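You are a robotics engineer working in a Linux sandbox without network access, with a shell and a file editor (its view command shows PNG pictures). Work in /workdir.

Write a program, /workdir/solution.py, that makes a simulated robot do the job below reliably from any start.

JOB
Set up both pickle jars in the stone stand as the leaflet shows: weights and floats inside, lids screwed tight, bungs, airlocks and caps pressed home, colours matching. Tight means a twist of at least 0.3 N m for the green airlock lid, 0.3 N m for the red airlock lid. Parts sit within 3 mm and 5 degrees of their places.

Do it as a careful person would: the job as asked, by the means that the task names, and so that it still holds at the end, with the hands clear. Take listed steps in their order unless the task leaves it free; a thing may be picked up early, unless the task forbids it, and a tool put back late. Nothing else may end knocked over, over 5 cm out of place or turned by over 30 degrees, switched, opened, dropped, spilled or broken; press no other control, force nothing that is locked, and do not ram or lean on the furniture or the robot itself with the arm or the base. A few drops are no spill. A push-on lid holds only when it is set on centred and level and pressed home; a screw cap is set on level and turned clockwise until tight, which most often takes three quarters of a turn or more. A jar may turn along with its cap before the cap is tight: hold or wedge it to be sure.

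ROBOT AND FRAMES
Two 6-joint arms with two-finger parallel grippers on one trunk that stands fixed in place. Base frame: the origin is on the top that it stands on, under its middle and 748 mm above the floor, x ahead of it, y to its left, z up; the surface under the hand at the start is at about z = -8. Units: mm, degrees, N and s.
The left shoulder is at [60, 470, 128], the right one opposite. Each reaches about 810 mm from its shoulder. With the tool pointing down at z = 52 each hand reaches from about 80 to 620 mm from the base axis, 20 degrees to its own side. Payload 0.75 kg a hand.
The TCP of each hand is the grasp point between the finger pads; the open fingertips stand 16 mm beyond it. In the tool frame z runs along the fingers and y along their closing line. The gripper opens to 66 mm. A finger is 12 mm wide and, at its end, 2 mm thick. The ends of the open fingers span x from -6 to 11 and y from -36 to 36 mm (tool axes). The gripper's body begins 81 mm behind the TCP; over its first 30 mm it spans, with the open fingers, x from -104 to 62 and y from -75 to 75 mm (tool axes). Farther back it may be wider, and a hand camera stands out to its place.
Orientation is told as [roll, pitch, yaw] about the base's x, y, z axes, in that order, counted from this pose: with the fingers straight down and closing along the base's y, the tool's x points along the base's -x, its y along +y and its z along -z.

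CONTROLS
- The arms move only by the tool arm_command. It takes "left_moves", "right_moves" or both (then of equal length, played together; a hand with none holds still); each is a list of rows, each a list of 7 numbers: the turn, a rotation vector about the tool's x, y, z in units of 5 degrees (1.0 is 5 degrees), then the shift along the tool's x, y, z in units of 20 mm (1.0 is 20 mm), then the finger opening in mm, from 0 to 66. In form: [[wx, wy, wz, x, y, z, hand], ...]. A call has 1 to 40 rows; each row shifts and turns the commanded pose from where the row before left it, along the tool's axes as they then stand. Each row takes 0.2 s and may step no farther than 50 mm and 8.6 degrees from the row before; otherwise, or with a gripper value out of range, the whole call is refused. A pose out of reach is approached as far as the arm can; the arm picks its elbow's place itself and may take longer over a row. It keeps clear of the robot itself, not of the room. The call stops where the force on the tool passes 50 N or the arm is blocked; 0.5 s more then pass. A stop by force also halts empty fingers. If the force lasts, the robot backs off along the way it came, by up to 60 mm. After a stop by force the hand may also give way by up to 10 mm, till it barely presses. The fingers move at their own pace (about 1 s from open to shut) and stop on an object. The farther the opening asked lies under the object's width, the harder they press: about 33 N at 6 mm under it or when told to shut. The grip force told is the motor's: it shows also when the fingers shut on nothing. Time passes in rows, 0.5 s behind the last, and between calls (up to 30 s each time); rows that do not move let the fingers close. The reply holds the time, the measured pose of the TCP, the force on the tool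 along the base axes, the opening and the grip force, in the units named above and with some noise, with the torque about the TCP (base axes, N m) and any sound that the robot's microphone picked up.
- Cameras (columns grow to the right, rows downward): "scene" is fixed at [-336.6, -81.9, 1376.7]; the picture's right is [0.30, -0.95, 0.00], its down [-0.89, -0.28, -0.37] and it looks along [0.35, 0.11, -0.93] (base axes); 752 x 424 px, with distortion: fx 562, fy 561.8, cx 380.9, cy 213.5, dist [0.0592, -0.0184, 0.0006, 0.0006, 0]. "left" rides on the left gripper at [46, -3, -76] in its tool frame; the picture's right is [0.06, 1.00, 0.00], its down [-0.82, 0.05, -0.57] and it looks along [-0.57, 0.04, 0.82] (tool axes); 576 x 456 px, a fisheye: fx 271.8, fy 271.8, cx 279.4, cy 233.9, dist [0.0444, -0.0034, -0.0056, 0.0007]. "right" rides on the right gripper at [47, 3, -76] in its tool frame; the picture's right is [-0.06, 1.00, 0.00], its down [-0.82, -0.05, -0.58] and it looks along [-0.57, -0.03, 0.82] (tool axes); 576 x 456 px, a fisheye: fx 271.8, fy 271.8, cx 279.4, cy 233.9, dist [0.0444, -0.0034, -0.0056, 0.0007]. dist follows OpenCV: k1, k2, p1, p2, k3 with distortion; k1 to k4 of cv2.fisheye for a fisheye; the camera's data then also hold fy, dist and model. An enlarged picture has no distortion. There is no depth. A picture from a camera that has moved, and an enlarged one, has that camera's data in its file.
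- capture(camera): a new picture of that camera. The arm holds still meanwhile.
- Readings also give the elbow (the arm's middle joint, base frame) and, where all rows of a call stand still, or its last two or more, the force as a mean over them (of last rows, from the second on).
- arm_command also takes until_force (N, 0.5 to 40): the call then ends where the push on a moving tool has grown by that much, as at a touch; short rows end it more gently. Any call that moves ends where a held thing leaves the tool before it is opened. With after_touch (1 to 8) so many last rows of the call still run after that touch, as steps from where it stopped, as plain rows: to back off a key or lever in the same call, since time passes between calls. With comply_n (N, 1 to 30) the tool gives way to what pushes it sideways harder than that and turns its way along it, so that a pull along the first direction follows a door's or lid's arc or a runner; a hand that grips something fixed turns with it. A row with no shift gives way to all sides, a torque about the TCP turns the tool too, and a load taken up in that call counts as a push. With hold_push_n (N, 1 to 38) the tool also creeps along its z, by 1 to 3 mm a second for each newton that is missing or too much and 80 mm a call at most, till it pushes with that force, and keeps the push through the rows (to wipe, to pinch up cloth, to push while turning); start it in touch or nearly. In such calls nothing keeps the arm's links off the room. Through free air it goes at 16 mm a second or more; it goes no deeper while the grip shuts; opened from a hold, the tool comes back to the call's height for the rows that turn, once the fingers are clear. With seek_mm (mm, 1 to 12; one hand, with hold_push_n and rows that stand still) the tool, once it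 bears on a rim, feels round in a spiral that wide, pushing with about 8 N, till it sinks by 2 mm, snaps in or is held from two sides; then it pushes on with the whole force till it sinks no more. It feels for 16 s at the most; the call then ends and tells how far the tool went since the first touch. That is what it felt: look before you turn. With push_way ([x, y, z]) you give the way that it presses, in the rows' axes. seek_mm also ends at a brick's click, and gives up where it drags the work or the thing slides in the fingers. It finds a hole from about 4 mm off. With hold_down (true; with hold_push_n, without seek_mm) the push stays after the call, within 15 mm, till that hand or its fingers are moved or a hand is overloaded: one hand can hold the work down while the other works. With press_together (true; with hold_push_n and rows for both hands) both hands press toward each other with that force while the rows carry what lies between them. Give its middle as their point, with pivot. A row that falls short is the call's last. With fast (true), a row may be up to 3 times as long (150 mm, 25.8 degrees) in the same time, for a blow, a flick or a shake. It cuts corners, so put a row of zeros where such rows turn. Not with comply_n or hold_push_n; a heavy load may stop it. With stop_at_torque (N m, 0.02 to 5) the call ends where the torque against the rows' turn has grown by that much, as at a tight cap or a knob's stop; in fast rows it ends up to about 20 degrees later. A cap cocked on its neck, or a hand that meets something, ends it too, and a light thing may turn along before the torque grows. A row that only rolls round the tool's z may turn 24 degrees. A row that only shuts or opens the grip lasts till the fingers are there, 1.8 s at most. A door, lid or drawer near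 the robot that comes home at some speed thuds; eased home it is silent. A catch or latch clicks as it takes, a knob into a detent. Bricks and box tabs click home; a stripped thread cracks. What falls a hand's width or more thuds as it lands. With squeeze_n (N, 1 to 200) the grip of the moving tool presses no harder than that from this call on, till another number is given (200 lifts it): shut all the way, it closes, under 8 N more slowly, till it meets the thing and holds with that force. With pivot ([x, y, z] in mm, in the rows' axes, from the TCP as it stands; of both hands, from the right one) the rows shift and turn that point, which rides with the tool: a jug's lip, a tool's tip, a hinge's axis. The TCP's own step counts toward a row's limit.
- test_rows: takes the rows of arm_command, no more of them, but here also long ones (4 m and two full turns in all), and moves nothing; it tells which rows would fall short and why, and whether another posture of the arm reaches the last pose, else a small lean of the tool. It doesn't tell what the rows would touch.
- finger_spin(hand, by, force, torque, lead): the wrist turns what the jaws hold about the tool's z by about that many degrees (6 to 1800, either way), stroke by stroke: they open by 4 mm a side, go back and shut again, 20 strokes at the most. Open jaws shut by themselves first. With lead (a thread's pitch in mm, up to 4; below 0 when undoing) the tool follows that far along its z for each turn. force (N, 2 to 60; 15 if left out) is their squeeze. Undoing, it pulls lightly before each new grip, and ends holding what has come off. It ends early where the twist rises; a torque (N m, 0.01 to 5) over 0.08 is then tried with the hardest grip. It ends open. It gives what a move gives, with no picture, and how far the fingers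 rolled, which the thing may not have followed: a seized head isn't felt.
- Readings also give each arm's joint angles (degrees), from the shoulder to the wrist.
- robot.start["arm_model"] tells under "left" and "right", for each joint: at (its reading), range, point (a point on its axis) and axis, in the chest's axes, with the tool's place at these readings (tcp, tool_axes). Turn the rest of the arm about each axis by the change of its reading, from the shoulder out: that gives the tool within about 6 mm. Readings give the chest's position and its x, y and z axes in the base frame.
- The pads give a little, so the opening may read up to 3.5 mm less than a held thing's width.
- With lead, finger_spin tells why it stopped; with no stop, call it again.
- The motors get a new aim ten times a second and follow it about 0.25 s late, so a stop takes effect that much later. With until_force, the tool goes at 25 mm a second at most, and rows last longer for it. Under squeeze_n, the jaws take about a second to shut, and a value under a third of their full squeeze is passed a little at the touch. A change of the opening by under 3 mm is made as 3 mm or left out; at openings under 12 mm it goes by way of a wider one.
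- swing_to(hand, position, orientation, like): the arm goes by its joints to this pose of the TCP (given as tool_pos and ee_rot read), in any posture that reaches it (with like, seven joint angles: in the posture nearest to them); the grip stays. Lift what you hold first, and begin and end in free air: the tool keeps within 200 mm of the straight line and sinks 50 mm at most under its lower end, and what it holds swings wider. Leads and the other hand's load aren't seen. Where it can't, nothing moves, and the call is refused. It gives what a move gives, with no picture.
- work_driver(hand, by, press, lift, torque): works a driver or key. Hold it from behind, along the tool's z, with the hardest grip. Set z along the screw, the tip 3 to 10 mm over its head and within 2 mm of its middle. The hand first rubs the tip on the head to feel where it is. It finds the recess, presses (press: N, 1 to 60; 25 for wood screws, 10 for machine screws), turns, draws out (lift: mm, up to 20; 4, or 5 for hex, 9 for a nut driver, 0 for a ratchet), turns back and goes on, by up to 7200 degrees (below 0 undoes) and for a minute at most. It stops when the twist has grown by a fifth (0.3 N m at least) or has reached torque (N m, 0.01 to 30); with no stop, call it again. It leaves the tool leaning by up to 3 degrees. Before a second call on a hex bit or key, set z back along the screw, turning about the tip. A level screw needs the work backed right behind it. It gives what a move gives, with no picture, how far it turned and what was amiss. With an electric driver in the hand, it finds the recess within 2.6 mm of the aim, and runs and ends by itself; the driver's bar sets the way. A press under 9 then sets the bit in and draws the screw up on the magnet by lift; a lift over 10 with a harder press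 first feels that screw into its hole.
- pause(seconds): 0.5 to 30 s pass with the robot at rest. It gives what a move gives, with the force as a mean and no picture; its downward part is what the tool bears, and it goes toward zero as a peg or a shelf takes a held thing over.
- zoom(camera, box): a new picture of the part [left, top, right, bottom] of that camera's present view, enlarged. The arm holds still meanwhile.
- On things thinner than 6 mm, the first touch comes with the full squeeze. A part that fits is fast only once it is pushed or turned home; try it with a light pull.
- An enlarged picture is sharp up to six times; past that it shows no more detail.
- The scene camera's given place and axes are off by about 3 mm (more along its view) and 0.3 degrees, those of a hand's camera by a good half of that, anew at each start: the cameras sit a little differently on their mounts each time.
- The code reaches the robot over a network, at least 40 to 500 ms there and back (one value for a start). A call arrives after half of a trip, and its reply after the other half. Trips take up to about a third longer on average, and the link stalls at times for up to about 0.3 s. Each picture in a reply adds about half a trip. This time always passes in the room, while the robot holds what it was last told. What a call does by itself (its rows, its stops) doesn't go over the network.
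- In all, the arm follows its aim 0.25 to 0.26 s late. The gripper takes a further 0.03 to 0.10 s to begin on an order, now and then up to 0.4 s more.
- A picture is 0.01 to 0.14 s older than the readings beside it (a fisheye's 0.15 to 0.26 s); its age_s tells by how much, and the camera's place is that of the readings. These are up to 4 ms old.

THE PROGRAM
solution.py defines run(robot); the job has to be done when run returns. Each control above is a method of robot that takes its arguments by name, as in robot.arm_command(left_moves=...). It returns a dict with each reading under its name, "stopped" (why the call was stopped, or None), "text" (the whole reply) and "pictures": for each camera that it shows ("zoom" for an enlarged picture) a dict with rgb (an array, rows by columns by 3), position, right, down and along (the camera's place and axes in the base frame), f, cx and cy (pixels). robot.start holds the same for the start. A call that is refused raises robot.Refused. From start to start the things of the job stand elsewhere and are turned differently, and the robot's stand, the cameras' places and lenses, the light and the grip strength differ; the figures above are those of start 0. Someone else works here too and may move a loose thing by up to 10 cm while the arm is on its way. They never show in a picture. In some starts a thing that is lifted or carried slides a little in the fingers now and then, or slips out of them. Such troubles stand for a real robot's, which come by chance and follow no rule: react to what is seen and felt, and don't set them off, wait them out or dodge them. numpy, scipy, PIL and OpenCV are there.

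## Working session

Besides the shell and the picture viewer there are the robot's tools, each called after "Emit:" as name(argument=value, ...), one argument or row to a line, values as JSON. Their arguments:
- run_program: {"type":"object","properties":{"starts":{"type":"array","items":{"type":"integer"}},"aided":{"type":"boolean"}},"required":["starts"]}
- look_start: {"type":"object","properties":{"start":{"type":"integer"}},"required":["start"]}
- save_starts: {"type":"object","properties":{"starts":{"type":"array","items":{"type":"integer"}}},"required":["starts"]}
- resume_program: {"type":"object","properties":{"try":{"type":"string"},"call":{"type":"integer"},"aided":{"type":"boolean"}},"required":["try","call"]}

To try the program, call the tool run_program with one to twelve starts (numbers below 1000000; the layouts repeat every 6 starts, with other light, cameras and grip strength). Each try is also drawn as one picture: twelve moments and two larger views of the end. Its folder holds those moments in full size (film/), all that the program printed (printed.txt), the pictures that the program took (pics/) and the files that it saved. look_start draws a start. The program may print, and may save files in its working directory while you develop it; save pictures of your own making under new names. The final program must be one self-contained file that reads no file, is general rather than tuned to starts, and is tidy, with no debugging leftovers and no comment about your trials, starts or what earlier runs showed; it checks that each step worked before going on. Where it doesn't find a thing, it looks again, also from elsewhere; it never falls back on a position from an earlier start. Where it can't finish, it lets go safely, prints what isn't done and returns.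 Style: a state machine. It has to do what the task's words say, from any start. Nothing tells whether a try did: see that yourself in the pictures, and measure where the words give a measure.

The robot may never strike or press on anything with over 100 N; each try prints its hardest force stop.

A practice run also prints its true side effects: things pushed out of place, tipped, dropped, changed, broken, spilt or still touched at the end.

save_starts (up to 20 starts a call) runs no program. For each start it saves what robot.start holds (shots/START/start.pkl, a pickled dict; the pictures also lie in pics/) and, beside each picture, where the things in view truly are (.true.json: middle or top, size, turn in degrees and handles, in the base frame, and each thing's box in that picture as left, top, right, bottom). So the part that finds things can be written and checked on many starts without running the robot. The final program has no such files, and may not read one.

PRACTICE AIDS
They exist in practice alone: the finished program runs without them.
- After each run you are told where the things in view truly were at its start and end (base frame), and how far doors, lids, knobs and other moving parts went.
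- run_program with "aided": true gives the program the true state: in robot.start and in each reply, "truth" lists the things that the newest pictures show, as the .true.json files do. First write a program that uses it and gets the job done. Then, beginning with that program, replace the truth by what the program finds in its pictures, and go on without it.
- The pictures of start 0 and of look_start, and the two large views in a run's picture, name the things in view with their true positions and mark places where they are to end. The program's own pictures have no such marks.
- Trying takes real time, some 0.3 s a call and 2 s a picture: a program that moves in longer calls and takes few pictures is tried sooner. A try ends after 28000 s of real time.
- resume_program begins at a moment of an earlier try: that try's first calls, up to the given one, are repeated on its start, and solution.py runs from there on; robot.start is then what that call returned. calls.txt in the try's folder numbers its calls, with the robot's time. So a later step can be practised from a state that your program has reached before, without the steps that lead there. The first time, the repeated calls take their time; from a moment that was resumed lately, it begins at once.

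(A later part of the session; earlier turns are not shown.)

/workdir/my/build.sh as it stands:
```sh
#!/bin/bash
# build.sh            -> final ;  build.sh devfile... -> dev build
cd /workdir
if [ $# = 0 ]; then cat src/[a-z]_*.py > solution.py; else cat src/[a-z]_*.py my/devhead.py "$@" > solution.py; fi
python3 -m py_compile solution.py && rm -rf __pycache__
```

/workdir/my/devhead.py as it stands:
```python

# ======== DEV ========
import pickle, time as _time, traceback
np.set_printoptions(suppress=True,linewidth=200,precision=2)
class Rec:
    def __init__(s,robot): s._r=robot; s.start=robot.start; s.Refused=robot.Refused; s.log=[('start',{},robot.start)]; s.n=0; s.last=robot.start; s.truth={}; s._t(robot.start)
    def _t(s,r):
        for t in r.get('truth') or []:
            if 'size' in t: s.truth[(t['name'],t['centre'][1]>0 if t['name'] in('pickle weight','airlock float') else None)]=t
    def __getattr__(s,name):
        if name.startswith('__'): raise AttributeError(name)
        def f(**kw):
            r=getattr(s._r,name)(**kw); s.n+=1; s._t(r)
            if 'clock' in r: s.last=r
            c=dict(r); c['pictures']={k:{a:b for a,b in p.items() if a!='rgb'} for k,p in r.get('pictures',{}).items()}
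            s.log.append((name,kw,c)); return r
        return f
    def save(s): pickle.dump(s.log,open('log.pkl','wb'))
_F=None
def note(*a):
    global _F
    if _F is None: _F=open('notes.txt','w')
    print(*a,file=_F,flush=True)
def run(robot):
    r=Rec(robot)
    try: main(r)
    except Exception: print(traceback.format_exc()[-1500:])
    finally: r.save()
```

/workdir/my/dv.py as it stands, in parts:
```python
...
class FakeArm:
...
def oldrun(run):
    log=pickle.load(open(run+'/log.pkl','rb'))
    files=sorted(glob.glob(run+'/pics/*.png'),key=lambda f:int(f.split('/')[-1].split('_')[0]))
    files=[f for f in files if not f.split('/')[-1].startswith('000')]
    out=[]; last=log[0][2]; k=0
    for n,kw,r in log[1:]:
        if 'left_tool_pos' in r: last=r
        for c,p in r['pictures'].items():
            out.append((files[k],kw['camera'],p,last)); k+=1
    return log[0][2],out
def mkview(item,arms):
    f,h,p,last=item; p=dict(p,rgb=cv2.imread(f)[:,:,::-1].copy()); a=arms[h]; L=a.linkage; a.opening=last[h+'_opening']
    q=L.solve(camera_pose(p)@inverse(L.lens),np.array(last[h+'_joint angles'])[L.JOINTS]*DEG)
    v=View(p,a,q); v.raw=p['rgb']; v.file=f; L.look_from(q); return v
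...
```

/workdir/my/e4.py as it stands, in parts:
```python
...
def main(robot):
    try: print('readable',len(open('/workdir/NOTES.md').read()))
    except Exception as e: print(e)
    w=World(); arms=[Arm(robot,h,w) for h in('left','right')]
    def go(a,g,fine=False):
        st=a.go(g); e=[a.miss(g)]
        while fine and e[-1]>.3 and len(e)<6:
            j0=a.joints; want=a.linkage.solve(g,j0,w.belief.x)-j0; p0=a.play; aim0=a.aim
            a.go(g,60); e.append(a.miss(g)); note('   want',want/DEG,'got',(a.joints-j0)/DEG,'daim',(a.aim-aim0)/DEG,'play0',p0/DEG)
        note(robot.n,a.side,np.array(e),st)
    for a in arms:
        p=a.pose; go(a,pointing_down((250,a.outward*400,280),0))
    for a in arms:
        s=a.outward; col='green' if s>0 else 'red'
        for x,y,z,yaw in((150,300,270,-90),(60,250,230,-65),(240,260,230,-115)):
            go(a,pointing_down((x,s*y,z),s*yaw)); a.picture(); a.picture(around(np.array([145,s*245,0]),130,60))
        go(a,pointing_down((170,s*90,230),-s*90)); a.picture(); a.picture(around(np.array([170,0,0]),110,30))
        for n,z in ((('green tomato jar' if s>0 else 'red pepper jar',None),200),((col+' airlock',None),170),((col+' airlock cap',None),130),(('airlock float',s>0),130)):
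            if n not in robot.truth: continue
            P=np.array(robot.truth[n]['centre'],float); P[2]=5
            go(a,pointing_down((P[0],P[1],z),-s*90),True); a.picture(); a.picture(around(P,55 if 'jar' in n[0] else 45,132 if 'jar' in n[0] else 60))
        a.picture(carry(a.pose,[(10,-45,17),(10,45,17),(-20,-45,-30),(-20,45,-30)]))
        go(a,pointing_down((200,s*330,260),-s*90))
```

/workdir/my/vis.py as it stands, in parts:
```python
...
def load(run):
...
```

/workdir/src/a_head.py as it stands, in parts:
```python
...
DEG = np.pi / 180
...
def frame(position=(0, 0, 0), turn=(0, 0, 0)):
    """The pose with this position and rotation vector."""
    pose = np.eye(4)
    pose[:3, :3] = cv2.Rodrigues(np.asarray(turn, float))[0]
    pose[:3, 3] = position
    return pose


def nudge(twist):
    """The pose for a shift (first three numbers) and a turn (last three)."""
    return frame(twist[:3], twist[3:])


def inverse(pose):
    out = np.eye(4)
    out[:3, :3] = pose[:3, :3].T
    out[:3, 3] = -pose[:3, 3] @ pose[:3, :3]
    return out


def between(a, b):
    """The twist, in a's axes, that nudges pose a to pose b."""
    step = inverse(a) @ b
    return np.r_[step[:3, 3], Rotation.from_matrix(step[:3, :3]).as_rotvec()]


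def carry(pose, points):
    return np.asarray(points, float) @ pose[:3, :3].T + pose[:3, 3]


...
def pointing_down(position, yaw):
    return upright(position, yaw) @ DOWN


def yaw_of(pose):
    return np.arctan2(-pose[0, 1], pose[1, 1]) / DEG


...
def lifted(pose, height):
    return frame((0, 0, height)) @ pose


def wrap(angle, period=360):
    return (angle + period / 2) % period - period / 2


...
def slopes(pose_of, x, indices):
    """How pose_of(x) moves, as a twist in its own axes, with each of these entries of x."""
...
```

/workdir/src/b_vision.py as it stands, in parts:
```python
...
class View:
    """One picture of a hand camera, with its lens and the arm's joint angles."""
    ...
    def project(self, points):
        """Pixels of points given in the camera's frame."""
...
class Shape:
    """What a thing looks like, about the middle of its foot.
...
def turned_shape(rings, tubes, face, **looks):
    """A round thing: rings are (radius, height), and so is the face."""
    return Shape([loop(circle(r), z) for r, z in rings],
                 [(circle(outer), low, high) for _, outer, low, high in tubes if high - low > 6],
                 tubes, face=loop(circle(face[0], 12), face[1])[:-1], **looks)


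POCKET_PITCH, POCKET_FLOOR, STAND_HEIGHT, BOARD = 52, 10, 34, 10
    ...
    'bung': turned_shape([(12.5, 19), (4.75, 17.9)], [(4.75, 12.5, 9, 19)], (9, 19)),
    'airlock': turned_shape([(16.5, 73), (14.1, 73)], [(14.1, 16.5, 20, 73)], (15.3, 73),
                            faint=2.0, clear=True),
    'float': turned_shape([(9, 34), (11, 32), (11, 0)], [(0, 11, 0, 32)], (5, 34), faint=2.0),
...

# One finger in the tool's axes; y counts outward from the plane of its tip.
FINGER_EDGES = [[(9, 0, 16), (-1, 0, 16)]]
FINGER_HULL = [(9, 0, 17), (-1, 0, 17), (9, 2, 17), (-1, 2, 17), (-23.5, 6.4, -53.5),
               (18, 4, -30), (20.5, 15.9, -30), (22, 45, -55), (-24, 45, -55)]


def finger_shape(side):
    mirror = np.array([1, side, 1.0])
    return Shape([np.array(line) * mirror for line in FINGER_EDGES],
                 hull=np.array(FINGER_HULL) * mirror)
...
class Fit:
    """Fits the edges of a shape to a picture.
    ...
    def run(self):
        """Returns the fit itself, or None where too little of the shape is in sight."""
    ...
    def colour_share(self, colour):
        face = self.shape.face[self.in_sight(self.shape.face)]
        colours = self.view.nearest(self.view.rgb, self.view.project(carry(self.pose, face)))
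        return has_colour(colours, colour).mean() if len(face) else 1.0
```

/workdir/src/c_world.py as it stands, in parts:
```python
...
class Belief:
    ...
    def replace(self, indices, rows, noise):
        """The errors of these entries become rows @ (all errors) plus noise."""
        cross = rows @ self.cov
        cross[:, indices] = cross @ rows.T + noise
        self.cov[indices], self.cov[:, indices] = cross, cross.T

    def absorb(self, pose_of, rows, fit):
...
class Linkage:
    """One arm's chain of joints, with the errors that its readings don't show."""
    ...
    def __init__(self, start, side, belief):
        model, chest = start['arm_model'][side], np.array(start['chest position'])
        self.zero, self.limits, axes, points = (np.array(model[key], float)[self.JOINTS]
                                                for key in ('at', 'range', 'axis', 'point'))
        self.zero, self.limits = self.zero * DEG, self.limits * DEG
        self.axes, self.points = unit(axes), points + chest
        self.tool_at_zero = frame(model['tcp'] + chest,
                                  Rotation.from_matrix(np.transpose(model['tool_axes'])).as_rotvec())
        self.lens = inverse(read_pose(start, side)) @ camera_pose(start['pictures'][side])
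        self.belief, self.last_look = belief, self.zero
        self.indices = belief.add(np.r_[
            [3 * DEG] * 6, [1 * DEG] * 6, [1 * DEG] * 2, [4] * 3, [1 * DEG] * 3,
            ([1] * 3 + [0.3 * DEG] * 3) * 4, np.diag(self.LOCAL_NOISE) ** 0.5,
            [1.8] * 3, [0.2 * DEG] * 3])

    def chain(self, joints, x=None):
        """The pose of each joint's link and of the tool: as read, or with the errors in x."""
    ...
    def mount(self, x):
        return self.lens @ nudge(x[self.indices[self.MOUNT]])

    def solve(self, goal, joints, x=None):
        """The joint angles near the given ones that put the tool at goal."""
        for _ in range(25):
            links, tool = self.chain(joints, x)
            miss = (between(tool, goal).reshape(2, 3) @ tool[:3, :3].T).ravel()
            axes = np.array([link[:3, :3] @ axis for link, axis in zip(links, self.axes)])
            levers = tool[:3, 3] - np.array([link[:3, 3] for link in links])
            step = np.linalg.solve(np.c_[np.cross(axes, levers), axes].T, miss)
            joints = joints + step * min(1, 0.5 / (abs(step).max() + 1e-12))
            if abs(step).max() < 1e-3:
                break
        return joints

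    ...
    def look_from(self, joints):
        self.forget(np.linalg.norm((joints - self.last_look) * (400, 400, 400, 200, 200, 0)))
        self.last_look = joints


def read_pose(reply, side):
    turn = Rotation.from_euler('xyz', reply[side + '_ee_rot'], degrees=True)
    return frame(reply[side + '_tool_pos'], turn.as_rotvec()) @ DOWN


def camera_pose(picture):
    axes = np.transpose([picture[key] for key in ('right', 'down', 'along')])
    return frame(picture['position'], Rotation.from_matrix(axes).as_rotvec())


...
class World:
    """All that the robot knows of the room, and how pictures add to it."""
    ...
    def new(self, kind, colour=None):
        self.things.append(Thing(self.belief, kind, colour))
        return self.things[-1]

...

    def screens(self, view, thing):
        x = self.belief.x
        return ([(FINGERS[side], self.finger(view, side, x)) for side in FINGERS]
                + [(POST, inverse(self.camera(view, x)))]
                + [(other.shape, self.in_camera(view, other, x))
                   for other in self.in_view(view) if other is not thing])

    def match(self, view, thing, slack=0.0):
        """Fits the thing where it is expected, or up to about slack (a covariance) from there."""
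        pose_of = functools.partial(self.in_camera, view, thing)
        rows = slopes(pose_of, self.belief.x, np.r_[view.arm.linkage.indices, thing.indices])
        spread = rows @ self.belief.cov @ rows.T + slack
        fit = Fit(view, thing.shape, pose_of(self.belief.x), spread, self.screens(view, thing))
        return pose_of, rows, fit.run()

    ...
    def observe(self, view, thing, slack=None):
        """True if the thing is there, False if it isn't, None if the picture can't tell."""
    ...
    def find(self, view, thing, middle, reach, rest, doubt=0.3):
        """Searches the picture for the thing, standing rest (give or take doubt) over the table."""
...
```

View /workdir/my/m.png

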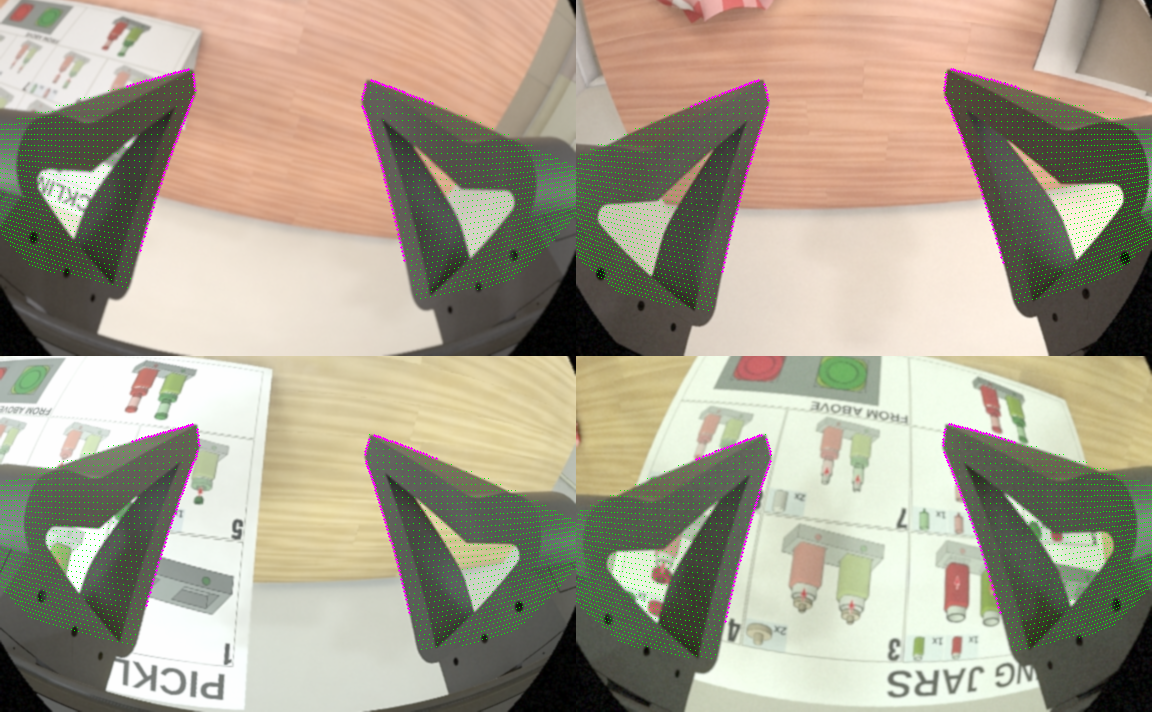

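```bash
cd /workdir && python3 - <<'E'
import re
s=open('src/b_vision.py').read()
a=s.index("# One finger in the tool's axes"); b=s.index("POST = ")
s=s[:a]+'''# One finger in the tool's axes; y counts outward from the plane of its tip.
FINGER_EDGES = np.array([[(8, 0, 15.8), (0, -0.1, 15.9)], [(-0.6, -0.2, 13.7), (-18.9, 4.2, -43.4)],
                         [(10, 0.8, 14.3), (17.2, 9.7, -16.4)]])
FINGER_HULL = np.array([(9.5, 0, 16), (-0.5, 0, 16), (9.5, 2, 16), (-0.5, 2, 16), (-26, 6.4, -60),
                        (18, 4, -30), (20.5, 15.9, -30), (22, 45, -55), (-24, 45, -60)])
FINGERS = {side: Shape(FINGER_EDGES * (1, side, 1), hull=FINGER_HULL * (1, side, 1))
           for side in (-1, 1)}
OPEN_JAWS = Shape([(line + (0, 33, 0)) * (1, side, 1) for side in (-1, 1) for line in FINGER_EDGES])
'''+s[b:]
open('src/b_vision.py','w').write(s)
s=open('src/c_world.py').read()
s=s.replace('''    def solve(self, goal, joints, x=None):
        """The joint angles near the given ones that put the tool at goal."""
        for _ in range(25):
            links, tool = self.chain(joints, x)
            miss = (between(tool, goal).reshape(2, 3) @ tool[:3, :3].T).ravel()
            axes = np.array([link[:3, :3] @ axis for link, axis in zip(links, self.axes)])
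            levers = tool[:3, 3] - np.array([link[:3, 3] for link in links])
            step = np.linalg.solve(np.c_[np.cross(axes, levers), axes].T, miss)
''','''    def solve(self, goal, joints, x=None, tip=None):
        """The joint angles near the given ones that put the tool at goal.

        With tip, a point of the tool, the wrist stays as it is and only that point is placed.
        """
        used, offset = (6, np.eye(4)) if tip is None else (3, frame(tip))
        for _ in range(25):
            links, tool = self.chain(joints, x)
            tool = tool @ offset
            miss = (between(tool, goal @ offset).reshape(2, 3) @ tool[:3, :3].T).ravel()
            axes = np.array([link[:3, :3] @ axis for link, axis in zip(links, self.axes)])
            levers = tool[:3, 3] - np.array([link[:3, 3] for link in links])
            jacobian = np.c_[np.cross(axes, levers), axes].T
            step = np.pad(np.linalg.solve(jacobian[:used, :used], miss[:used]), (0, 6 - used))
''')
s=s.replace("[1.8] * 3, [0.2 * DEG] * 3])","[1.3, 1.3, 1.8], [0.2 * DEG] * 3])")
s=s.replace('''    def screens(self, view, thing):''','''    def calibrate_mount(self, view):
        """Finds where the camera truly sits on the hand, from the outline of the open fingers."""
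        linkage = view.arm.linkage

        def jaws(x):
            return inverse(linkage.mount(x))

        rows = slopes(jaws, self.belief.x, linkage.indices[Linkage.MOUNT])
        fit = Fit(view, OPEN_JAWS, jaws(self.belief.x), rows @ self.belief.cov @ rows.T, []).run()
        if fit is not None and fit.support > 0.7:
            self.belief.absorb(jaws, rows, fit)

    def screens(self, view, thing):''')
open('src/c_world.py','w').write(s)
E
cat > src/d_arm.py <<'E'
# ---------------------------------------------------------------------------- moving

class Arm:
    """Moves one hand to true poses, and takes pictures with its camera.

    Friction makes each joint trail its aim. So the aim leads the wanted angle by that joint's
    play, in the way it is to turn, and by a bias that is measured after each free move.
    """

    def __init__(self, robot, side, world):
        self.robot, self.side, self.world = robot, side, world
        self.outward = 1 if side == 'left' else -1
        self.linkage = Linkage(robot.start, side, world.belief)
        self.read(robot.start)
        self.wide_view = View(robot.start['pictures'][side], self, self.joints)
        self.aim, self.grip = self.joints, self.opening
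        self.bias, self.lead = np.zeros(6), np.zeros(6)
        self.play = np.array([0.2, 0.7, 0.4, 0.15, 0.2, 0.22]) * DEG

    def read(self, reply):
        rough = np.array(reply[self.side + '_joint angles'])[Linkage.JOINTS] * DEG
        self.joints = self.linkage.solve(read_pose(reply, self.side), rough)
        self.opening = reply[self.side + '_opening']
        self.force = np.array(reply.get(self.side + '_mean force', reply[self.side + '_contact_force']))
        self.torque = np.array(reply[self.side + '_ft_torque'])

    @property
    def pose(self):
        return self.linkage.tool(self.joints, self.world.belief.x)

    def path(self, goal, speed, tip=None):
        """Joint angles, row by row, along the straight way to goal; it eases in and out."""
        start, x = self.pose, self.world.belief.x
        way = between(start, goal)
        length = max(np.linalg.norm(way[:3]), np.linalg.norm(way[3:]) / DEG * 6)
        count = int(np.ceil(1.2 * length / (speed * 0.2) + 0.5))
        joints = [self.joints]
        for t in np.arange(1, count + 1) / count:
            eased = t - 0.2 * np.sin(2 * np.pi * t) / (2 * np.pi)
            joints.append(self.linkage.solve(start @ nudge(way * eased), joints[-1], x, tip))
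        return np.array(joints)

    def follow(self, path, touching=False, rest=1, **options):
        """Sends the joints along a path. Returns why the arm stopped early, or None."""
        excess = self.aim - self.joints - self.bias - self.lead
        moving = np.clip(abs(path[-1] - path[0]) / (0.05 * DEG) - 0.5, 0, 1)
        aims = [self.aim]
        for k in range(1, len(path)):
            lead = moving * np.sign(path[k] - path[k - 1]) * self.play
            lead[:3] += (1 - moving[:3]) * self.lead[:3]
            aims.append(path[k] + self.bias + lead + excess * (1 - k / (len(path) - 1)))
        stopped = self.send(aims, rest, **options)
        if stopped:
            self.aim = self.joints + self.bias + lead
        if not touching:
            lead = np.clip(self.aim - self.joints - self.bias, -self.play, self.play)
            self.bias = self.aim - self.joints - lead
        self.lead = lead
        return stopped

    def send(self, aims, rest, **options):
        poses = [self.linkage.tool(aim) for aim in aims]
        steps = [between(a, b) for a, b in zip(poses, poses[1:])] + [np.zeros(6)] * rest
        rows = np.array([[*step[3:] / DEG / 5, *step[:3] / 20, self.grip] for step in steps])
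        for first in range(0, len(rows), 40):
            reply = self.robot.arm_command(**{self.side + '_moves': rows[first:first + 40].tolist()},
                                           **options)
            if reply['stopped']:
                break
        self.read(reply)
        self.aim = aims[-1]
        return reply['stopped']

    def go(self, goal, speed=170, tip=None, **options):
        return self.follow(self.path(goal, speed, tip), **options)

    def set_grip(self, opening, **options):
        self.grip = opening
        self.send([self.aim], 1, **options)

    def offset(self, goal, tip):
        return carry(goal, tip) - carry(self.pose, tip)

    def line_up(self, goal, tip, within=0.6, rise=1.5):
        """Brings a point of the tool to its place at goal. The wrist, which sticks and slips
        most, is left alone once it is nearly right."""
        for _ in range(7):
            off, askew = self.offset(goal, tip), between(self.pose, goal)[3:] / DEG
            if np.linalg.norm(askew[:2]) > 1 or abs(askew[2]) > 1.5:
                self.go(goal, 40)
            elif np.linalg.norm(off[:2]) > within or abs(off[2]) > rise:
                path = self.path(lifted(goal, -off[2] * (abs(off[2]) < 0.6 * rise)), 20, tip)
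                wanted = path[-1] - path[0]
                reversing = (wanted * self.lead < 0) & (abs(wanted) > 0.08 * DEG)
                self.follow(path)
                short = np.clip((path[-1] - self.joints) * np.sign(wanted), -0.3 * DEG, 0.3 * DEG)
                self.play = np.maximum(self.play + 0.25 * reversing * short, 0.05 * DEG)
            else:
                break

    def picture(self, points=None):
        """The camera's whole view, or its part that shows these points of the room, enlarged."""
        if points is None:
            picture = self.robot.capture(camera=self.side)['pictures'][self.side]
        else:
            camera = self.pose @ self.linkage.mount(self.world.belief.x)
            pixels = np.clip(self.wide_view.project(carry(inverse(camera), points)), 0, self.wide_view.size)
            half = np.clip(np.ptp(pixels, axis=0).max() / 2 + 8, 48, 170)
            middle = np.clip((pixels.min(0) + pixels.max(0)) / 2, half, self.wide_view.size - half)
            box = np.r_[middle - half, middle + half].astype(int).tolist()
            picture = self.robot.zoom(camera=self.side, box=box)['pictures']['zoom']
        joints = self.linkage.solve(camera_pose(picture) @ inverse(self.linkage.lens), self.joints)
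        self.linkage.look_from(joints)
        return View(picture, self, joints)


E
python3 - <<'E'
s=open('/workdir/my/e4.py').read()
a=s.index("    try: print('readable'"); b=s.index("    for a in arms:\n        p=a.pose")
s=s[:a]+'''    w=World(); arms=[Arm(robot,h,w) for h in('left','right')]
    def go(a,g,fine=False):
        st=a.go(g); tip=(2.5,0,20); o=a.offset(g,tip); n=robot.n
        if fine:
            a.line_up(g,tip); o2=a.offset(g,tip); k=robot.n-n; a.go(lifted(g,-8),20,tip)
            note(a.side,o,k,o2,'down',a.offset(lifted(g,-8),tip),'play',a.play[:3]/DEG)
'''+s[b:]
s=s.replace("go(a,pointing_down((170,s*90,230),-s*90));","go(a,pointing_down((170,s*90,230),-s*90),True);")
open('/workdir/my/e4.py','w').write(s)
E
my/build.sh my/e4.py
```

```text
(no output)
```

Emit:
run_program(
  starts=[1,3,4,5,8,12],
  aided=true,
)

```text
start 1: the program ran to its end; ended at 131 s after 110 calls; force stops 0; side effects: none; picture: runs/010_start1/film.png
truly, at the start (base frame, mm): jar stand middle [158.0, -9.0, 13.0], turned -68.0 degrees; green tomato jar middle [217.0, 181.0, 72.0], turned -87.0 degrees; pickle weight middle [215.0, 291.0, 19.0], turned -87.0 degrees; airlock float middle [24.0, 228.0, 23.0], turned -87.0 degrees; red pepper jar middle [281.0, -193.0, 72.0], turned -86.0 degrees; pickle weight middle [293.0, -302.0, 19.0], turned -86.0 degrees; airlock float middle [95.0, -263.0, 23.0], turned -86.0 degrees; green airlock lid middle [122.0, 175.0, 17.0], turned -87.0 degrees; green bung middle [42.0, 166.0, 16.0], turned -87.0 degrees; green airlock middle [125.0, 291.0, 44.0], turned -87.0 degrees; green airlock cap middle [35.0, 291.0, 12.0], turned -87.0 degrees; red airlock lid middle [186.0, -199.0, 17.0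], turned -86.0 degrees; red bung middle [106.0, -199.0, 16.0], turned -86.0 degrees; red airlock middle [203.0, -313.0, 44.0], turned -86.0 degrees; red airlock cap middle [114.0, -325.0, 12.0], turned -86.0 degrees; pickling leaflet middle [430.0, -45.0, 128.0], turned -84.0 degrees
truly, at the end (base frame, mm): jar stand middle [158.0, -9.0, 13.0], turned -68.0 degrees; green tomato jar middle [217.0, 181.0, 72.0], turned -87.0 degrees; pickle weight middle [215.0, 291.0, 19.0], turned -87.0 degrees; airlock float middle [24.0, 228.0, 23.0], turned -87.0 degrees; red pepper jar middle [281.0, -193.0, 72.0], turned -86.0 degrees; pickle weight middle [293.0, -302.0, 19.0], turned -86.0 degrees; airlock float middle [95.0, -263.0, 23.0], turned -86.0 degrees; green airlock lid middle [122.0, 175.0, 17.0], turned -87.0 degrees; green bung middle [42.0, 166.0, 16.0], turned -87.0 degrees; green airlock middle [125.0, 291.0, 44.0], turned -87.0 degrees; green airlock cap middle [35.0, 291.0, 12.0], turned -87.0 degrees; red airlock lid middle [186.0, -199.0, 17.0], turned -86.0 degrees; red bung middle [106.0, -199.0, 16.0], turned -86.0 degrees; red airlock middle [203.0, -313.0, 44.0], turned -86.0 degrees; red airlock cap middle [114.0, -325.0, 12.0], turned -86.0 degrees; pepper board middle [194.0, -254.0, 11.0], turned -86.0 degrees

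start 3: the program ran to its end; ended at 142 s after 103 calls; force stops 0; side effects: none; picture: runs/010_start3/film.png
truly, at the start (base frame, mm): jar stand middle [223.0, -15.0, 11.0], turned -93.0 degrees; green tomato jar middle [262.0, 217.0, 70.0], turned -86.0 degrees; pickle weight middle [259.0, 327.0, 17.0], turned -86.0 degrees; airlock float middle [69.0, 261.0, 21.0], turned -86.0 degrees; red pepper jar middle [215.0, -189.0, 70.0], turned -88.0 degrees; pickle weight middle [224.0, -299.0, 17.0], turned -88.0 degrees; airlock float middle [27.0, -255.0, 21.0], turned -88.0 degrees; green airlock lid middle [168.0, 210.0, 15.0], turned -86.0 degrees; green bung middle [88.0, 199.0, 15.0], turned -86.0 degrees; green airlock middle [169.0, 325.0, 43.0], turned -86.0 degrees; green airlock cap middle [79.0, 325.0, 10.0], turned -86.0 degrees; red airlock lid middle [120.0, -193.0, 15.0], turned -88.0 degrees; red bung middle [40.0, -191.0, 15.0], turned -88.0 degrees; red airlock middle [135.0, -307.0, 43.0], turned -88.0 degrees; red airlock cap middle [45.0, -317.0, 10.0], turned -88.0 degrees; pickling leaflet middle [438.0, -36.0, 127.0], turned -101.0 degrees
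truly, at the end (base frame, mm): jar stand middle [223.0, -15.0, 11.0], turned -93.0 degrees; green tomato jar middle [262.0, 217.0, 70.0], turned -86.0 degrees; pickle weight middle [259.0, 327.0, 17.0], turned -86.0 degrees; airlock float middle [69.0, 261.0, 21.0], turned -86.0 degrees; red pepper jar middle [215.0, -189.0, 70.0], turned -88.0 degrees; pickle weight middle [224.0, -299.0, 17.0], turned -88.0 degrees; airlock float middle [27.0, -255.0, 21.0], turned -88.0 degrees; green airlock lid middle [168.0, 210.0, 15.0], turned -86.0 degrees; green bung middle [88.0, 199.0, 15.0], turned -86.0 degrees; green airlock middle [169.0, 325.0, 43.0], turned -86.0 degrees; green airlock cap middle [79.0, 325.0, 10.0], turned -86.0 degrees; red airlock lid middle [120.0, -193.0, 15.0], turned -88.0 degrees; red bung middle [40.0, -191.0, 15.0], turned -88.0 degrees; red airlock middle [135.0, -307.0, 43.0], turned -88.0 degrees; red airlock cap middle [45.0, -317.0, 10.0], turned -88.0 degrees; tomato board middle [169.0, 265.0, 9.0], turned -86.0 degrees

start 4: the program ran to its end; ended at 126 s after 89 calls; force stops 0; side effects: none; picture: runs/010_start4/film.png
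truly, at the start (base frame, mm): jar stand middle [168.0, -22.0, 13.0], turned -82.0 degrees; green tomato jar middle [194.0, 178.0, 72.0], turned -85.0 degrees; pickle weight middle [190.0, 288.0, 19.0], turned -85.0 degrees; airlock float middle [0.0, 220.0, 23.0], turned -85.0 degrees; red pepper jar middle [192.0, -202.0, 72.0], turned -92.0 degrees; pickle weight middle [193.0, -312.0, 19.0], turned -92.0 degrees; airlock float middle [0.0, -254.0, 23.0], turned -92.0 degrees; green airlock lid middle [99.0, 170.0, 17.0], turned -85.0 degrees; green bung middle [20.0, 158.0, 16.0], turned -85.0 degrees; green airlock middle [100.0, 285.0, 44.0], turned -85.0 degrees; green airlock cap middle [9.0, 284.0, 12.0], turned -85.0 degrees; red airlock lid middle [97.0, -199.0, 17.0], turned -92.0 degrees; red bung middle [17.0, -191.0, 16.0], turned -92.0 degrees; red airlock middle [103.0, -314.0, 44.0], turned -92.0 degrees; red airlock cap middle [13.0, -317.0, 12.0], turned -92.0 degrees; pickling leaflet middle [381.0, -1.0, 129.0], turned -91.0 degrees
truly, at the end (base frame, mm): jar stand middle [168.0, -22.0, 13.0], turned -82.0 degrees; green tomato jar middle [194.0, 178.0, 72.0], turned -85.0 degrees; pickle weight middle [190.0, 288.0, 19.0], turned -85.0 degrees; airlock float middle [0.0, 220.0, 23.0], turned -85.0 degrees; red pepper jar middle [192.0, -202.0, 72.0], turned -92.0 degrees; pickle weight middle [193.0, -312.0, 19.0], turned -92.0 degrees; airlock float middle [0.0, -254.0, 23.0], turned -92.0 degrees; green airlock lid middle [99.0, 170.0, 17.0], turned -85.0 degrees; green bung middle [20.0, 158.0, 16.0], turned -85.0 degrees; green airlock middle [100.0, 285.0, 44.0], turned -85.0 degrees; green airlock cap middle [9.0, 284.0, 12.0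], turned -85.0 degrees; red airlock lid middle [97.0, -199.0, 17.0], turned -92.0 degrees; red bung middle [17.0, -191.0, 16.0], turned -92.0 degrees; red airlock middle [103.0, -314.0, 44.0], turned -92.0 degrees; red airlock cap middle [13.0, -317.0, 12.0], turned -92.0 degrees; pepper board middle [100.0, -254.0, 11.0], turned -92.0 degrees

start 5: the program ran to its end; ended at 154 s after 117 calls; force stops 0; side effects: none; picture: runs/010_start5/film.png
truly, at the start (base frame, mm): jar stand middle [130.0, -1.0, 11.0], turned -101.0 degrees; green tomato jar middle [227.0, 190.0, 70.0], turned -89.0 degrees; pickle weight middle [231.0, 300.0, 17.0], turned -89.0 degrees; airlock float middle [37.0, 245.0, 21.0], turned -89.0 degrees; red pepper jar middle [210.0, -191.0, 70.0], turned -100.0 degrees; pickle weight middle [197.0, -300.0, 17.0], turned -100.0 degrees; airlock float middle [13.0, -216.0, 21.0], turned -100.0 degrees; green airlock lid middle [133.0, 188.0, 15.0], turned -89.0 degrees; green bung middle [53.0, 182.0, 15.0], turned -89.0 degrees; green airlock middle [141.0, 304.0, 43.0], turned -89.0 degrees; green airlock cap middle [51.0, 308.0, 10.0], turned -89.0 degrees; red airlock lid middle [116.0, -175.0, 15.0], turned -100.0 degrees; red bung middle [38.0, -157.0, 15.0], turned -100.0 degrees; red airlock middle [107.0, -290.0, 43.0], turned -100.0 degrees; red airlock cap middle [17.0, -281.0, 10.0], turned -100.0 degrees; checked towel middle [271.0, -616.0, 16.0], its own corners [[243.0, -606.0, -5.0], [369.0, -568.0, -5.0], [372.0, -659.0, -5.0], [120.0, -705.0, -5.0]], 23% lying open
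truly, at the end (base frame, mm): jar stand middle [130.0, -1.0, 11.0], turned -101.0 degrees; green tomato jar middle [227.0, 190.0, 70.0], turned -89.0 degrees; pickle weight middle [231.0, 300.0, 17.0], turned -89.0 degrees; airlock float middle [37.0, 245.0, 21.0], turned -89.0 degrees; red pepper jar middle [210.0, -191.0, 70.0], turned -100.0 degrees; pickle weight middle [197.0, -300.0, 17.0], turned -100.0 degrees; airlock float middle [13.0, -216.0, 21.0], turned -100.0 degrees; green airlock lid middle [133.0, 188.0, 15.0], turned -89.0 degrees; green bung middle [53.0, 182.0, 15.0], turned -89.0 degrees; green airlock middle [141.0, 304.0, 43.0], turned -89.0 degrees; green airlock cap middle [51.0, 308.0, 10.0], turned -89.0 degrees; red airlock lid middle [116.0, -175.0, 15.0], turned -100.0 degrees; red bung middle [38.0, -157.0, 15.0], turned -100.0 degrees; red airlock middle [107.0, -290.0, 43.0], turned -100.0 degrees; red airlock cap middle [17.0, -281.0, 10.0], turned -100.0 degrees; tomato board middle [137.0, 244.0, 9.0], turned -89.0 degrees

start 8: the program ran to its end; ended at 0 s after 1 calls; force stops 0; side effects: none; picture: runs/010_start8/film.png
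truly, at the start (base frame, mm): jar stand middle [164.0, 13.0, 10.0], turned -69.0 degrees; green tomato jar middle [236.0, 210.0, 69.0], turned -91.0 degrees; pickle weight middle [242.0, 320.0, 16.0], turned -91.0 degrees; airlock float middle [47.0, 270.0, 20.0], turned -91.0 degrees; red pepper jar middle [211.0, -168.0, 69.0], turned -94.0 degrees; pickle weight middle [208.0, -278.0, 16.0], turned -94.0 degrees; airlock float middle [17.0, -211.0, 20.0], turned -94.0 degrees; green airlock lid middle [141.0, 211.0, 14.0], turned -91.0 degrees; green bung middle [61.0, 207.0, 14.0], turned -91.0 degrees; green airlock middle [153.0, 326.0, 42.0], turned -91.0 degrees; green airlock cap middle [63.0, 333.0, 9.0], turned -91.0 degrees; red airlock lid middle [117.0, -160.0, 14.0], turned -94.0 degrees; red bung middle [37.0, -149.0, 14.0], turned -94.0 degrees; red airlock middle [118.0, -276.0, 42.0], turned -94.0 degrees; red airlock cap middle [28.0, -275.0, 9.0], turned -94.0 degrees; pickling leaflet middle [412.0, 0.0, 126.0], turned -99.0 degrees
truly, at the end (base frame, mm): jar stand middle [164.0, 13.0, 10.0], turned -69.0 degrees; green tomato jar middle [236.0, 210.0, 69.0], turned -91.0 degrees; pickle weight middle [242.0, 320.0, 16.0], turned -91.0 degrees; airlock float middle [47.0, 270.0, 20.0], turned -91.0 degrees; red pepper jar middle [211.0, -168.0, 69.0], turned -94.0 degrees; pickle weight middle [208.0, -278.0, 16.0], turned -94.0 degrees; airlock float middle [17.0, -211.0, 20.0], turned -94.0 degrees; green airlock lid middle [141.0, 211.0, 14.0], turned -91.0 degrees; green bung middle [61.0, 207.0, 14.0], turned -91.0 degrees; green airlock middle [153.0, 326.0, 42.0], turned -91.0 degrees; green airlock cap middle [63.0, 333.0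, 9.0], turned -91.0 degrees; red airlock lid middle [117.0, -160.0, 14.0], turned -94.0 degrees; red bung middle [37.0, -149.0, 14.0], turned -94.0 degrees; red airlock middle [118.0, -276.0, 42.0], turned -94.0 degrees; red airlock cap middle [28.0, -275.0, 9.0], turned -94.0 degrees; pickling leaflet middle [412.0, 0.0, 126.0], turned -99.0 degrees
Traceback (most recent call last):
  File "solution.py", line 855, in run
    try: main(r)
         ~~~~^^^
  File "solution.py", line 867, in main
    p=a.pose; go(a,pointing_down((250,a.outward*400,280),0))
              ~~^^^^^^^^^^^^^^^^^^^^^^^^^^^^^^^^^^^^^^^^^^^^
  File "solution.py", line 862, in go
    st=a.go(g); tip=(2.5,0,20); o=a.offset(g,tip); n=robot.n
  File "solution.py", line 788, in go
    return self.follow(self.path(goal, speed, tip), **options)
           ~~~~~~~~~~~^^^^^^^^^^^^^^^^^^^^^^^^^^^^^^^^^^^^^^^^
  File "solution.py", line 765, in follow
    stopped = self.send(aims, rest, **options)
  File "solution.py", line 779, in send
    reply = self.robot.arm_command(**{self.side + '_moves': rows[first:first + 40].tolist()},
  File "solution.py", line 842, in f
    r=getattr(s._r,name)(**kw); s.n+=1; s._t(r)
Refused: 66.1 is not a number from 0 to 66

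start 12: the program ran to its end; ended at 142 s after 91 calls; force stops 0; side effects: none; picture: runs/010_start12/film.png
truly, at the start (base frame, mm): jar stand middle [149.0, 8.0, 9.0], turned -71.0 degrees; green tomato jar middle [254.0, 225.0, 68.0], turned -84.0 degrees; pickle weight middle [248.0, 335.0, 15.0], turned -84.0 degrees; airlock float middle [59.0, 264.0, 19.0], turned -84.0 degrees; red pepper jar middle [267.0, -188.0, 68.0], turned -94.0 degrees; pickle weight middle [264.0, -298.0, 15.0], turned -94.0 degrees; airlock float middle [74.0, -232.0, 19.0], turned -94.0 degrees; green airlock lid middle [159.0, 216.0, 13.0], turned -84.0 degrees; green bung middle [80.0, 203.0, 13.0], turned -84.0 degrees; green airlock middle [158.0, 331.0, 41.0], turned -84.0 degrees; green airlock cap middle [68.0, 329.0, 8.0], turned -84.0 degrees; red airlock lid middle [173.0, -181.0, 13.0], turned -94.0 degrees; red bung middle [93.0, -170.0, 13.0], turned -94.0 degrees; red airlock middle [174.0, -296.0, 41.0], turned -94.0 degrees; red airlock cap middle [84.0, -296.0, 8.0], turned -94.0 degrees; pickling leaflet middle [452.0, 32.0, 125.0], turned -86.0 degrees
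truly, at the end (base frame, mm): jar stand middle [149.0, 8.0, 9.0], turned -71.0 degrees; green tomato jar middle [254.0, 225.0, 68.0], turned -84.0 degrees; pickle weight middle [248.0, 335.0, 15.0], turned -84.0 degrees; airlock float middle [59.0, 264.0, 19.0], turned -84.0 degrees; red pepper jar middle [267.0, -188.0, 68.0], turned -94.0 degrees; pickle weight middle [264.0, -298.0, 15.0], turned -94.0 degrees; airlock float middle [74.0, -232.0, 19.0], turned -94.0 degrees; green airlock lid middle [159.0, 216.0, 13.0], turned -84.0 degrees; green bung middle [80.0, 203.0, 13.0], turned -84.0 degrees; green airlock middle [158.0, 331.0, 41.0], turned -84.0 degrees; green airlock cap middle [68.0, 329.0, 8.0], turned -84.0 degrees; red airlock lid middle [173.0, -181.0, 13.0], turned -94.0 degrees; red bung middle [93.0, -170.0, 13.0], turned -94.0 degrees; red airlock middle [174.0, -296.0, 41.0], turned -94.0 degrees; red airlock cap middle [84.0, -296.0, 8.0], turned -94.0 degrees; tomato board middle [159.0, 271.0, 7.0], turned -84.0 degrees
```

```bash
cd /workdir && sed -i 's/self.aim, self.grip = self.joints, self.opening/self.aim, self.grip = self.joints, 66/' src/d_arm.py && cat runs/010_start{1,3,5}/notes.txt | tr -s ' ' | sed 's/\([0-9]\.[0-9]\)[0-9]/\1/g'
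python3 - <<'E'
s=open('src/b_vision.py').read()
s=s.replace("""turned_shape([(16.5, 73), (14.1, 73)], [(14.1, 16.5, 20, 73)], (15.3, 73),
                            faint=2.0, clear=True)""","""turned_shape([(16.5, 73), (14.1, 73), (16.5, 20), (3.4, 64)],
                            [(14.1, 16.5, 20, 73)], (1.5, 64), faint=2.0)""")
open('src/b_vision.py','w').write(s)
E
cat > my/t.py <<'E'
from dv import *
runs=['runs/007_start0']+sorted(glob.glob('runs/010_start*[13452]'))
def truth_of(run):
    T={}
    for n,kw,r in pickle.load(open(run+'/log.pkl','rb')):
        for t in r.get('truth') or []:
            if 'size' in t: T[(t['name'].split()[-1],t['centre'][1]>0 if 'stand' not in t['name'] else 0)]=t
    return T
for run in (runs if len(sys.argv)<2 else sys.argv[1:]):
    start,items=oldrun(run); T=truth_of(run)
    w=World(); arms={h:FakeArm(start,h,w) for h in('left','right')}
    for h in arms: w.calibrate_mount(View(start['pictures'][h],arms[h],None))
    stand=w.new('stand'); K={h:[w.new(k,c) for k in('lid','cap','bung','weight','float','airlock','jar')] for h,c in(('left','green'),('right','red'))}
    hist={}
    for i,it in enumerate(items):
        v=mkview(it,arms); h=it[1]; s=1 if h=='left' else -1
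        for t in K[h]+[stand]:
            H=hist.setdefault((h,t.kind),[])
            if t.anchor is None:
                if 'zoom' not in it[0] and t is not stand or t is stand and K[h][0].anchor is None: continue
                r=w.find(v,t,(150,0) if t is stand else (150,s*250),170,0 if t is stand else BOARD+{'bung':1,'airlock':2}.get(t.kind,0))
                H.append('F' if r else 'f')
            else:
                f=w.match(v,t)[2]; r=w.observe(v,t)
                if r is not None: H.append(str(min(9,int(f.support*10))) if r else f'({it[0][-13:-4].split("_")[0].strip("/s")}:{f.support:.2f},{f.surprise:.1f},c{f.colour_share(t.looks):.1f})')
    print(run)
    E=[(t,T[(t.kind,(h=='left'))]) for h in K for t in K[h] if t.anchor is not None]
    X=np.array([t.pose[:2,3] for t,_ in E]);Y=np.array([u['centre'][:2] for _,u in E],float)
    M,_=cv2.estimateAffinePartial2D(X,Y,ransacReprojThreshold=4)
    for (h,k),H in hist.items():
        t=stand if k=='stand' else [t for t in K[h] if t.kind==k][0]; u=T[(k,(h=='left') if k!='stand' else 0)]
        e=(M@np.r_[t.pose[:2,3],1]-u['centre'][:2]).round(1) if t.anchor is not None else None
        ye=f"yaw{wrap(yaw_of(t.pose)+np.arctan2(M[1,0],M[0,0])/DEG-u['yaw'],90):.1f}" if k in('jar','stand') and e is not None else ''
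        if e is None or abs(e).max()>2 or '(' in ''.join(H) or 'f' in H or ye: print('  ',h[0],k,''.join(H),e,ye)
    pickle.dump((w,K,stand),open(run+'/w.pkl','wb'))
E
python3 my/t.py
```

```text
left [-0.8 1. 1.2] 5 [ 0.0 0.3 -0.1] down [-1.2 -0.5 -2.4] play [0.2 0.8 0.4]
left [-1.4 -1.6 -0.1 ] 4 [-0.1 -0.1 -0.5] down [-0.2 -0.3 -0.1] play [0.2 0.8 0.4]
left [ 0.7 1.6 -0.8] 3 [ 0.0 -0.3 0.5 ] down [ 1. -0.3 -0.2] play [0.2 0.8 0.4]
left [ 0.0 -2.0 1.8] 1 [-0.1 -0.0 0.7] down [0.3 1.1 0.8] play [0.2 0.8 0.4]
left [-0.6 0.7 0.0] 4 [-0. 0.1 1.4] down [ 0.3 1.9 -0.4] play [0.1 0.9 0.5]
right [ 1.3 -1.2 4.3] 7 [ 0.1 0.2 -1.3 ] down [-0.3 1.8 -3.1] play [0.1 0.8 0.5 ]
right [-1.0 0.1 1.8 ] 6 [ 0.1 -0.0 0.6] down [-0.0 0.6 0.2] play [0.1 0.9 0.4]
right [-0.3 2.9 -1.7] 5 [-0.4 -0.2 1.2 ] down [-0.4 0.2 1.8] play [0.1 0.8 0.5]
right [-0.1 0.7 -1.3 ] 7 [-0.4 -1.0 -1.3] down [-1.6 1.5 0.6] play [0.0 0.7 0.6 ]
right [-0.4 -0.7 0.4] 4 [-0.0 0.1 -0.6 ] down [ 0.1 -0.5 -0.4] play [0.0 0.8 0.5]
left [-1.3 -0.9 5.1] 4 [-0.2 0.4 -0.9 ] down [ 0.5 -2.0 -2.6] play [0.1 0.7 0.4 ]
left [1.6 0.1 0.8] 4 [ 0.1 0.3 -0.0] down [ 0.1 -1.4 -0.0] play [0.1 0.8 0.5]
left [-0.2 -1.4 1.8] 7 [-0.2 -0.6 -1.1] down [-0.2 -0.6 0.9] play [0.1 0.8 0.5]
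left [-2.4 -0.9 -1.1] 2 [ 0.1 0.4 -0.8 ] down [ 0.4 -0.2 1. ] play [0.1 0.8 0.5 ]
left [-2.2 -0.4 0.2 ] 7 [-0.1 0.1 0.8 ] down [-0.0 1.2 0.1] play [0.1 0.7 0.5]
right [-2.1 -0.9 1.3] 5 [-0.0 0.1 0.4 ] down [-0.6 1.4 -0.5] play [0.2 0.8 0.4 ]
right [-0.5 0.0 -0.5 ] 0 [-0.5 0.0 -0.5 ] down [0.6 0.6 0.2] play [0.2 0.8 0.4 ]
right [-0.3 -0.7 0.2] 6 [ 0.3 -0.4 -0.1 ] down [ 0.2 0.9 -0.7] play [0.2 0.6 0.4]
right [-1.1 1.2 0.8] 2 [0.3 0.4 0.8] down [-0.2 -0.9 -0.9] play [0.1 0.6 0.4]
right [-0.6 -1.0 -0.1] 2 [-0.1 -0.2 0.5] down [ 0.1 -2.0 -0.5] play [0.1 0.6 0.4]
left [ 0.3 -0.6 3.0] 7 [0.7 0.0 0.0] down [-1.5 0.4 -1.4] play [0.2 0.7 0.4]
left [ 1.5 -1.2 0.9] 7 [-1.2 1.6 0.1] down [-0.3 1.3 0.7] play [0.1 0.9 0.6]
left [-0.3 0.3 -0.2] 0 [-0.3 0.3 -0.2] down [ 1.3 -1.1 1.5] play [0.1 0.9 0.6]
left [ 0.1 -0.7 1.2] 6 [-0.3 0.0 -0.8] down [-0.0 0.9 -0.7] play [0.2 0.8 0.5]
left [-1.9 1.1 0.7] 3 [-0.0 -0.2 0.8] down [ 0.1 1.0 -1.2] play [0.2 0.9 0.6]
right [-0.4 -2.5 3.8] 6 [ 0.1 0.3 -0.2] down [ 0.5 0.5 -2.4] play [0.2 0.7 0.4]
right [ 0.2 -1.3 1.4] 7 [-0.3 1.4 -0.0] down [ 0.4 -0.7 -0.7] play [0.1 0.7 0.4]
right [ 0.9 -1.2 -2.7] 5 [-0.5 -0.1 -1.1 ] down [ 0.3 -0.1 1.3] play [0.1 0.7 0.4]
right [-2.0 1.3 1.9] 5 [-0.1 0.0 -0.8] down [ 0.0 -0.9 -0.2] play [0.1 0.7 0.5 ]
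right [-0.9 -1.5 0.7] 7 [-0.7 0.8 -1.4] down [ 0.0 -0.3 -0.1] play [0.1 0.7 0.5 ]
runs/007_start0
   l lid F8899998889 [ 2.5 -1.6] 
   l bung F888889899 [ 0.3 -2.4] 
   l weight F7798999987 [3.4 2.8] 
   l jar ffF6665 [ 4.4 -1.3] yaw1.3
   l stand F5555(016:0.46,1.5,c0.9)58(036:0.48,0.3,c0.7)(045:0.45,0.5,c0.8)(050:0.43,0.3,c0.8)(052:0.45,1.3,c0.8) [-68.9  39.8] yaw0.3
   r lid F(060:0.86,1.4,c0.2)8(064:0.80,1.0,c0.0)899888(096:0.89,0.3,c0.1) [-0.1  2.3] 
   r weight F77889986 [ 3.5 -0.2] 
   r float F55667799 [-2.4  0.6] 
   r airlock F(060:0.55,0.7,c0.0)6(064:0.82,0.8,c0.2)84(087:0.79,0.7,c0.2)8(096:0.64,0.8,c0.0)(104:0.57,0.3,c0.0) [ 0.6 -0.4] 
   r jar ffffF [2.8 3.6] yaw2.6
   r stand 577667786766 [-68.9  39.8] yaw0.3
runs/010_start1
   l bung fF9899999 [ 0.1 -0.2] 
   l jar fffffffff None 
   l stand F999999999999 [ 0.1 -0.4] yaw-0.1
   r lid F88(071:0.86,0.8,c0.0)89(096:0.88,0.4,c0.2)888989 [-0.1 -0.3] 
   r jar ffffF(107:0.36,2.6,c0.1) [0.1 1. ] yaw0.5
   r stand 99999999999999 [ 0.1 -0.4] yaw-0.1
runs/010_start12
   l jar ffF66 [-0.4 -1.2] yaw0.1
   l stand F(009:0.46,0.9,c0.8)555(020:0.45,0.4,c0.9)556(035:0.50,0.9,c0.7)(042:0.48,1.0,c0.7)5(049:0.46,1.0,c0.7) [-33.4  98.2] yaw-0.3
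   r lid F88(060:0.84,0.5,c0.1)899888 [-0.3 -0.4] 
   r cap F(056:0.91,0.6,c0.0)9(060:0.86,0.5,c0.0)8(082:0.91,0.7,c0.0)(089:0.83,0.3,c0.1)9(101:0.95,1.5,c0.0)9(107:0.98,0.5,c0.0)9 [0.  0.2] 
   r jar ffffF [0.4 0.9] yaw-0.4
   r stand (053:0.82,5.6,c1.0)(056:0.50,1.5,c0.8)656(073:0.45,1.4,c0.8)(075:0.48,1.1,c0.8)(082:0.49,0.5,c0.8)(089:0.44,0.7,c0.9)(101:0.48,1.2,c0.9)(107:0.48,0.9,c0.8)5 [-33.4  98.2] yaw-0.3
runs/010_start3
   l jar ffF7664 [ 0.4 -0.5] yaw1.1
   l stand F55(013:0.47,1.1,c0.9)5555(033:0.43,2.1,c0.7)6577 [  5.4 103.3] yaw0.3
   r lid fF(081:0.45,3.0,c0.7)6(092:0.45,3.2,c0.4)(096:0.24,3.6,c0.6)(097:0.40,3.2,c1.0)(108:0.30,2.0,c0.1)(115:0.52,3.1,c0.0) [ 2.1 60.6] 
   r cap F797778798 [ 4.5 51.9] 
   r bung fF(092:0.14,2.4,c0.5)7(115:0.39,4.0,c1.0)556 [-2.5 55.8] 
   r weight fffffffff None 
   r float F(077:0.27,1.6,c1.0)(078:0.19,0.6,c1.0)(081:0.41,0.8,c1.0)(082:0.27,0.7,c1.0)(108:0.12,2.0,c1.0)(109:0.19,2.9,c1.0)(115:0.28,1.1,c1.0) [205.4  11. ] 
   r airlock F(077:0.47,1.8,c0.3)(078:0.36,0.4,c1.0)(081:0.24,1.3,c0.0)(082:0.23,0.3,c0.0)4(109:0.29,2.6,c1.0)(115:0.30,3.6,c0.0)(122:0.40,2.3,c0.0) [ 4.2 51.2] 
   r jar ffffF(108:0.20,2.9,c0.4) [-2.  55.1] yaw-9.2
   r stand 5555(081:0.46,1.9,c1.0)(082:0.42,3.4,c1.0)(092:0.42,3.1,c1.0)(093:0.36,4.0,c1.0)(096:0.39,4.6,c1.0)(097:0.26,2.0,c1.0)(108:0.41,3.5,c1.0)(115:0.41,1.9,c1.0) [  5.4 103.3] yaw0.3
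runs/010_start4
   l bung fF9889899 [-0.1  0.4] 
   l float fF658799 [-0.2 -0. ] 
   l airlock F55(013:0.38,0.6,c1.0)448945 [-0.4  0.5] 
   l jar ffffF [ 0.3 -1.6] yaw0.8
   l stand fF99999999999 [0.2 0.5] yaw-0.5
   r bung fF889999 [-0.2 -0.5] 
   r jar ffffF(092:0.26,1.0,c0.5) [-0.3  1.3] yaw-1.4
   r stand 99999999999999 [0.2 0.5] yaw-0.5
runs/010_start5
   l bung fF9989999 [0.  0.4] 
   l jar ffffF(043:0.33,1.4,c0.0) [ 0.7 -0.9] yaw0.3
   l stand F56665(026:0.48,2.4,c0.9)655565 [ 5.6 24.4] yaw0.2
   r lid F(074:0.84,3.5,c0.2)8(078:0.82,3.6,c0.1)89(103:0.89,2.0,c0.1)8(114:0.83,1.3,c0.0)8 [ 6.6 25.1] 
   r cap F(074:0.84,4.3,c0.0)9(078:0.78,3.3,c0.0)7(103:0.92,1.6,c0.0)(114:0.83,1.8,c0.0)9(124:0.90,1.6,c0.0)9(137:1.00,0.9,c0.0)9 [ 7.4 24.9] 
   r bung fF(090:0.98,1.4,c0.0)(103:0.87,2.0,c0.0)(114:0.88,1.4,c0.0)(124:0.93,0.9,c0.0)(137:0.91,0.8,c0.0)99 [ 6.5 25. ] 
   r weight F888888 [ 6.6 25.9] 
   r float F457757699 [ 6.7 24.3] 
   r airlock F76568865 [ 6.5 25.8] 
   r jar fffffffff None 
   r stand 99999999999999 [ 5.6 24.4] yaw0.2
```

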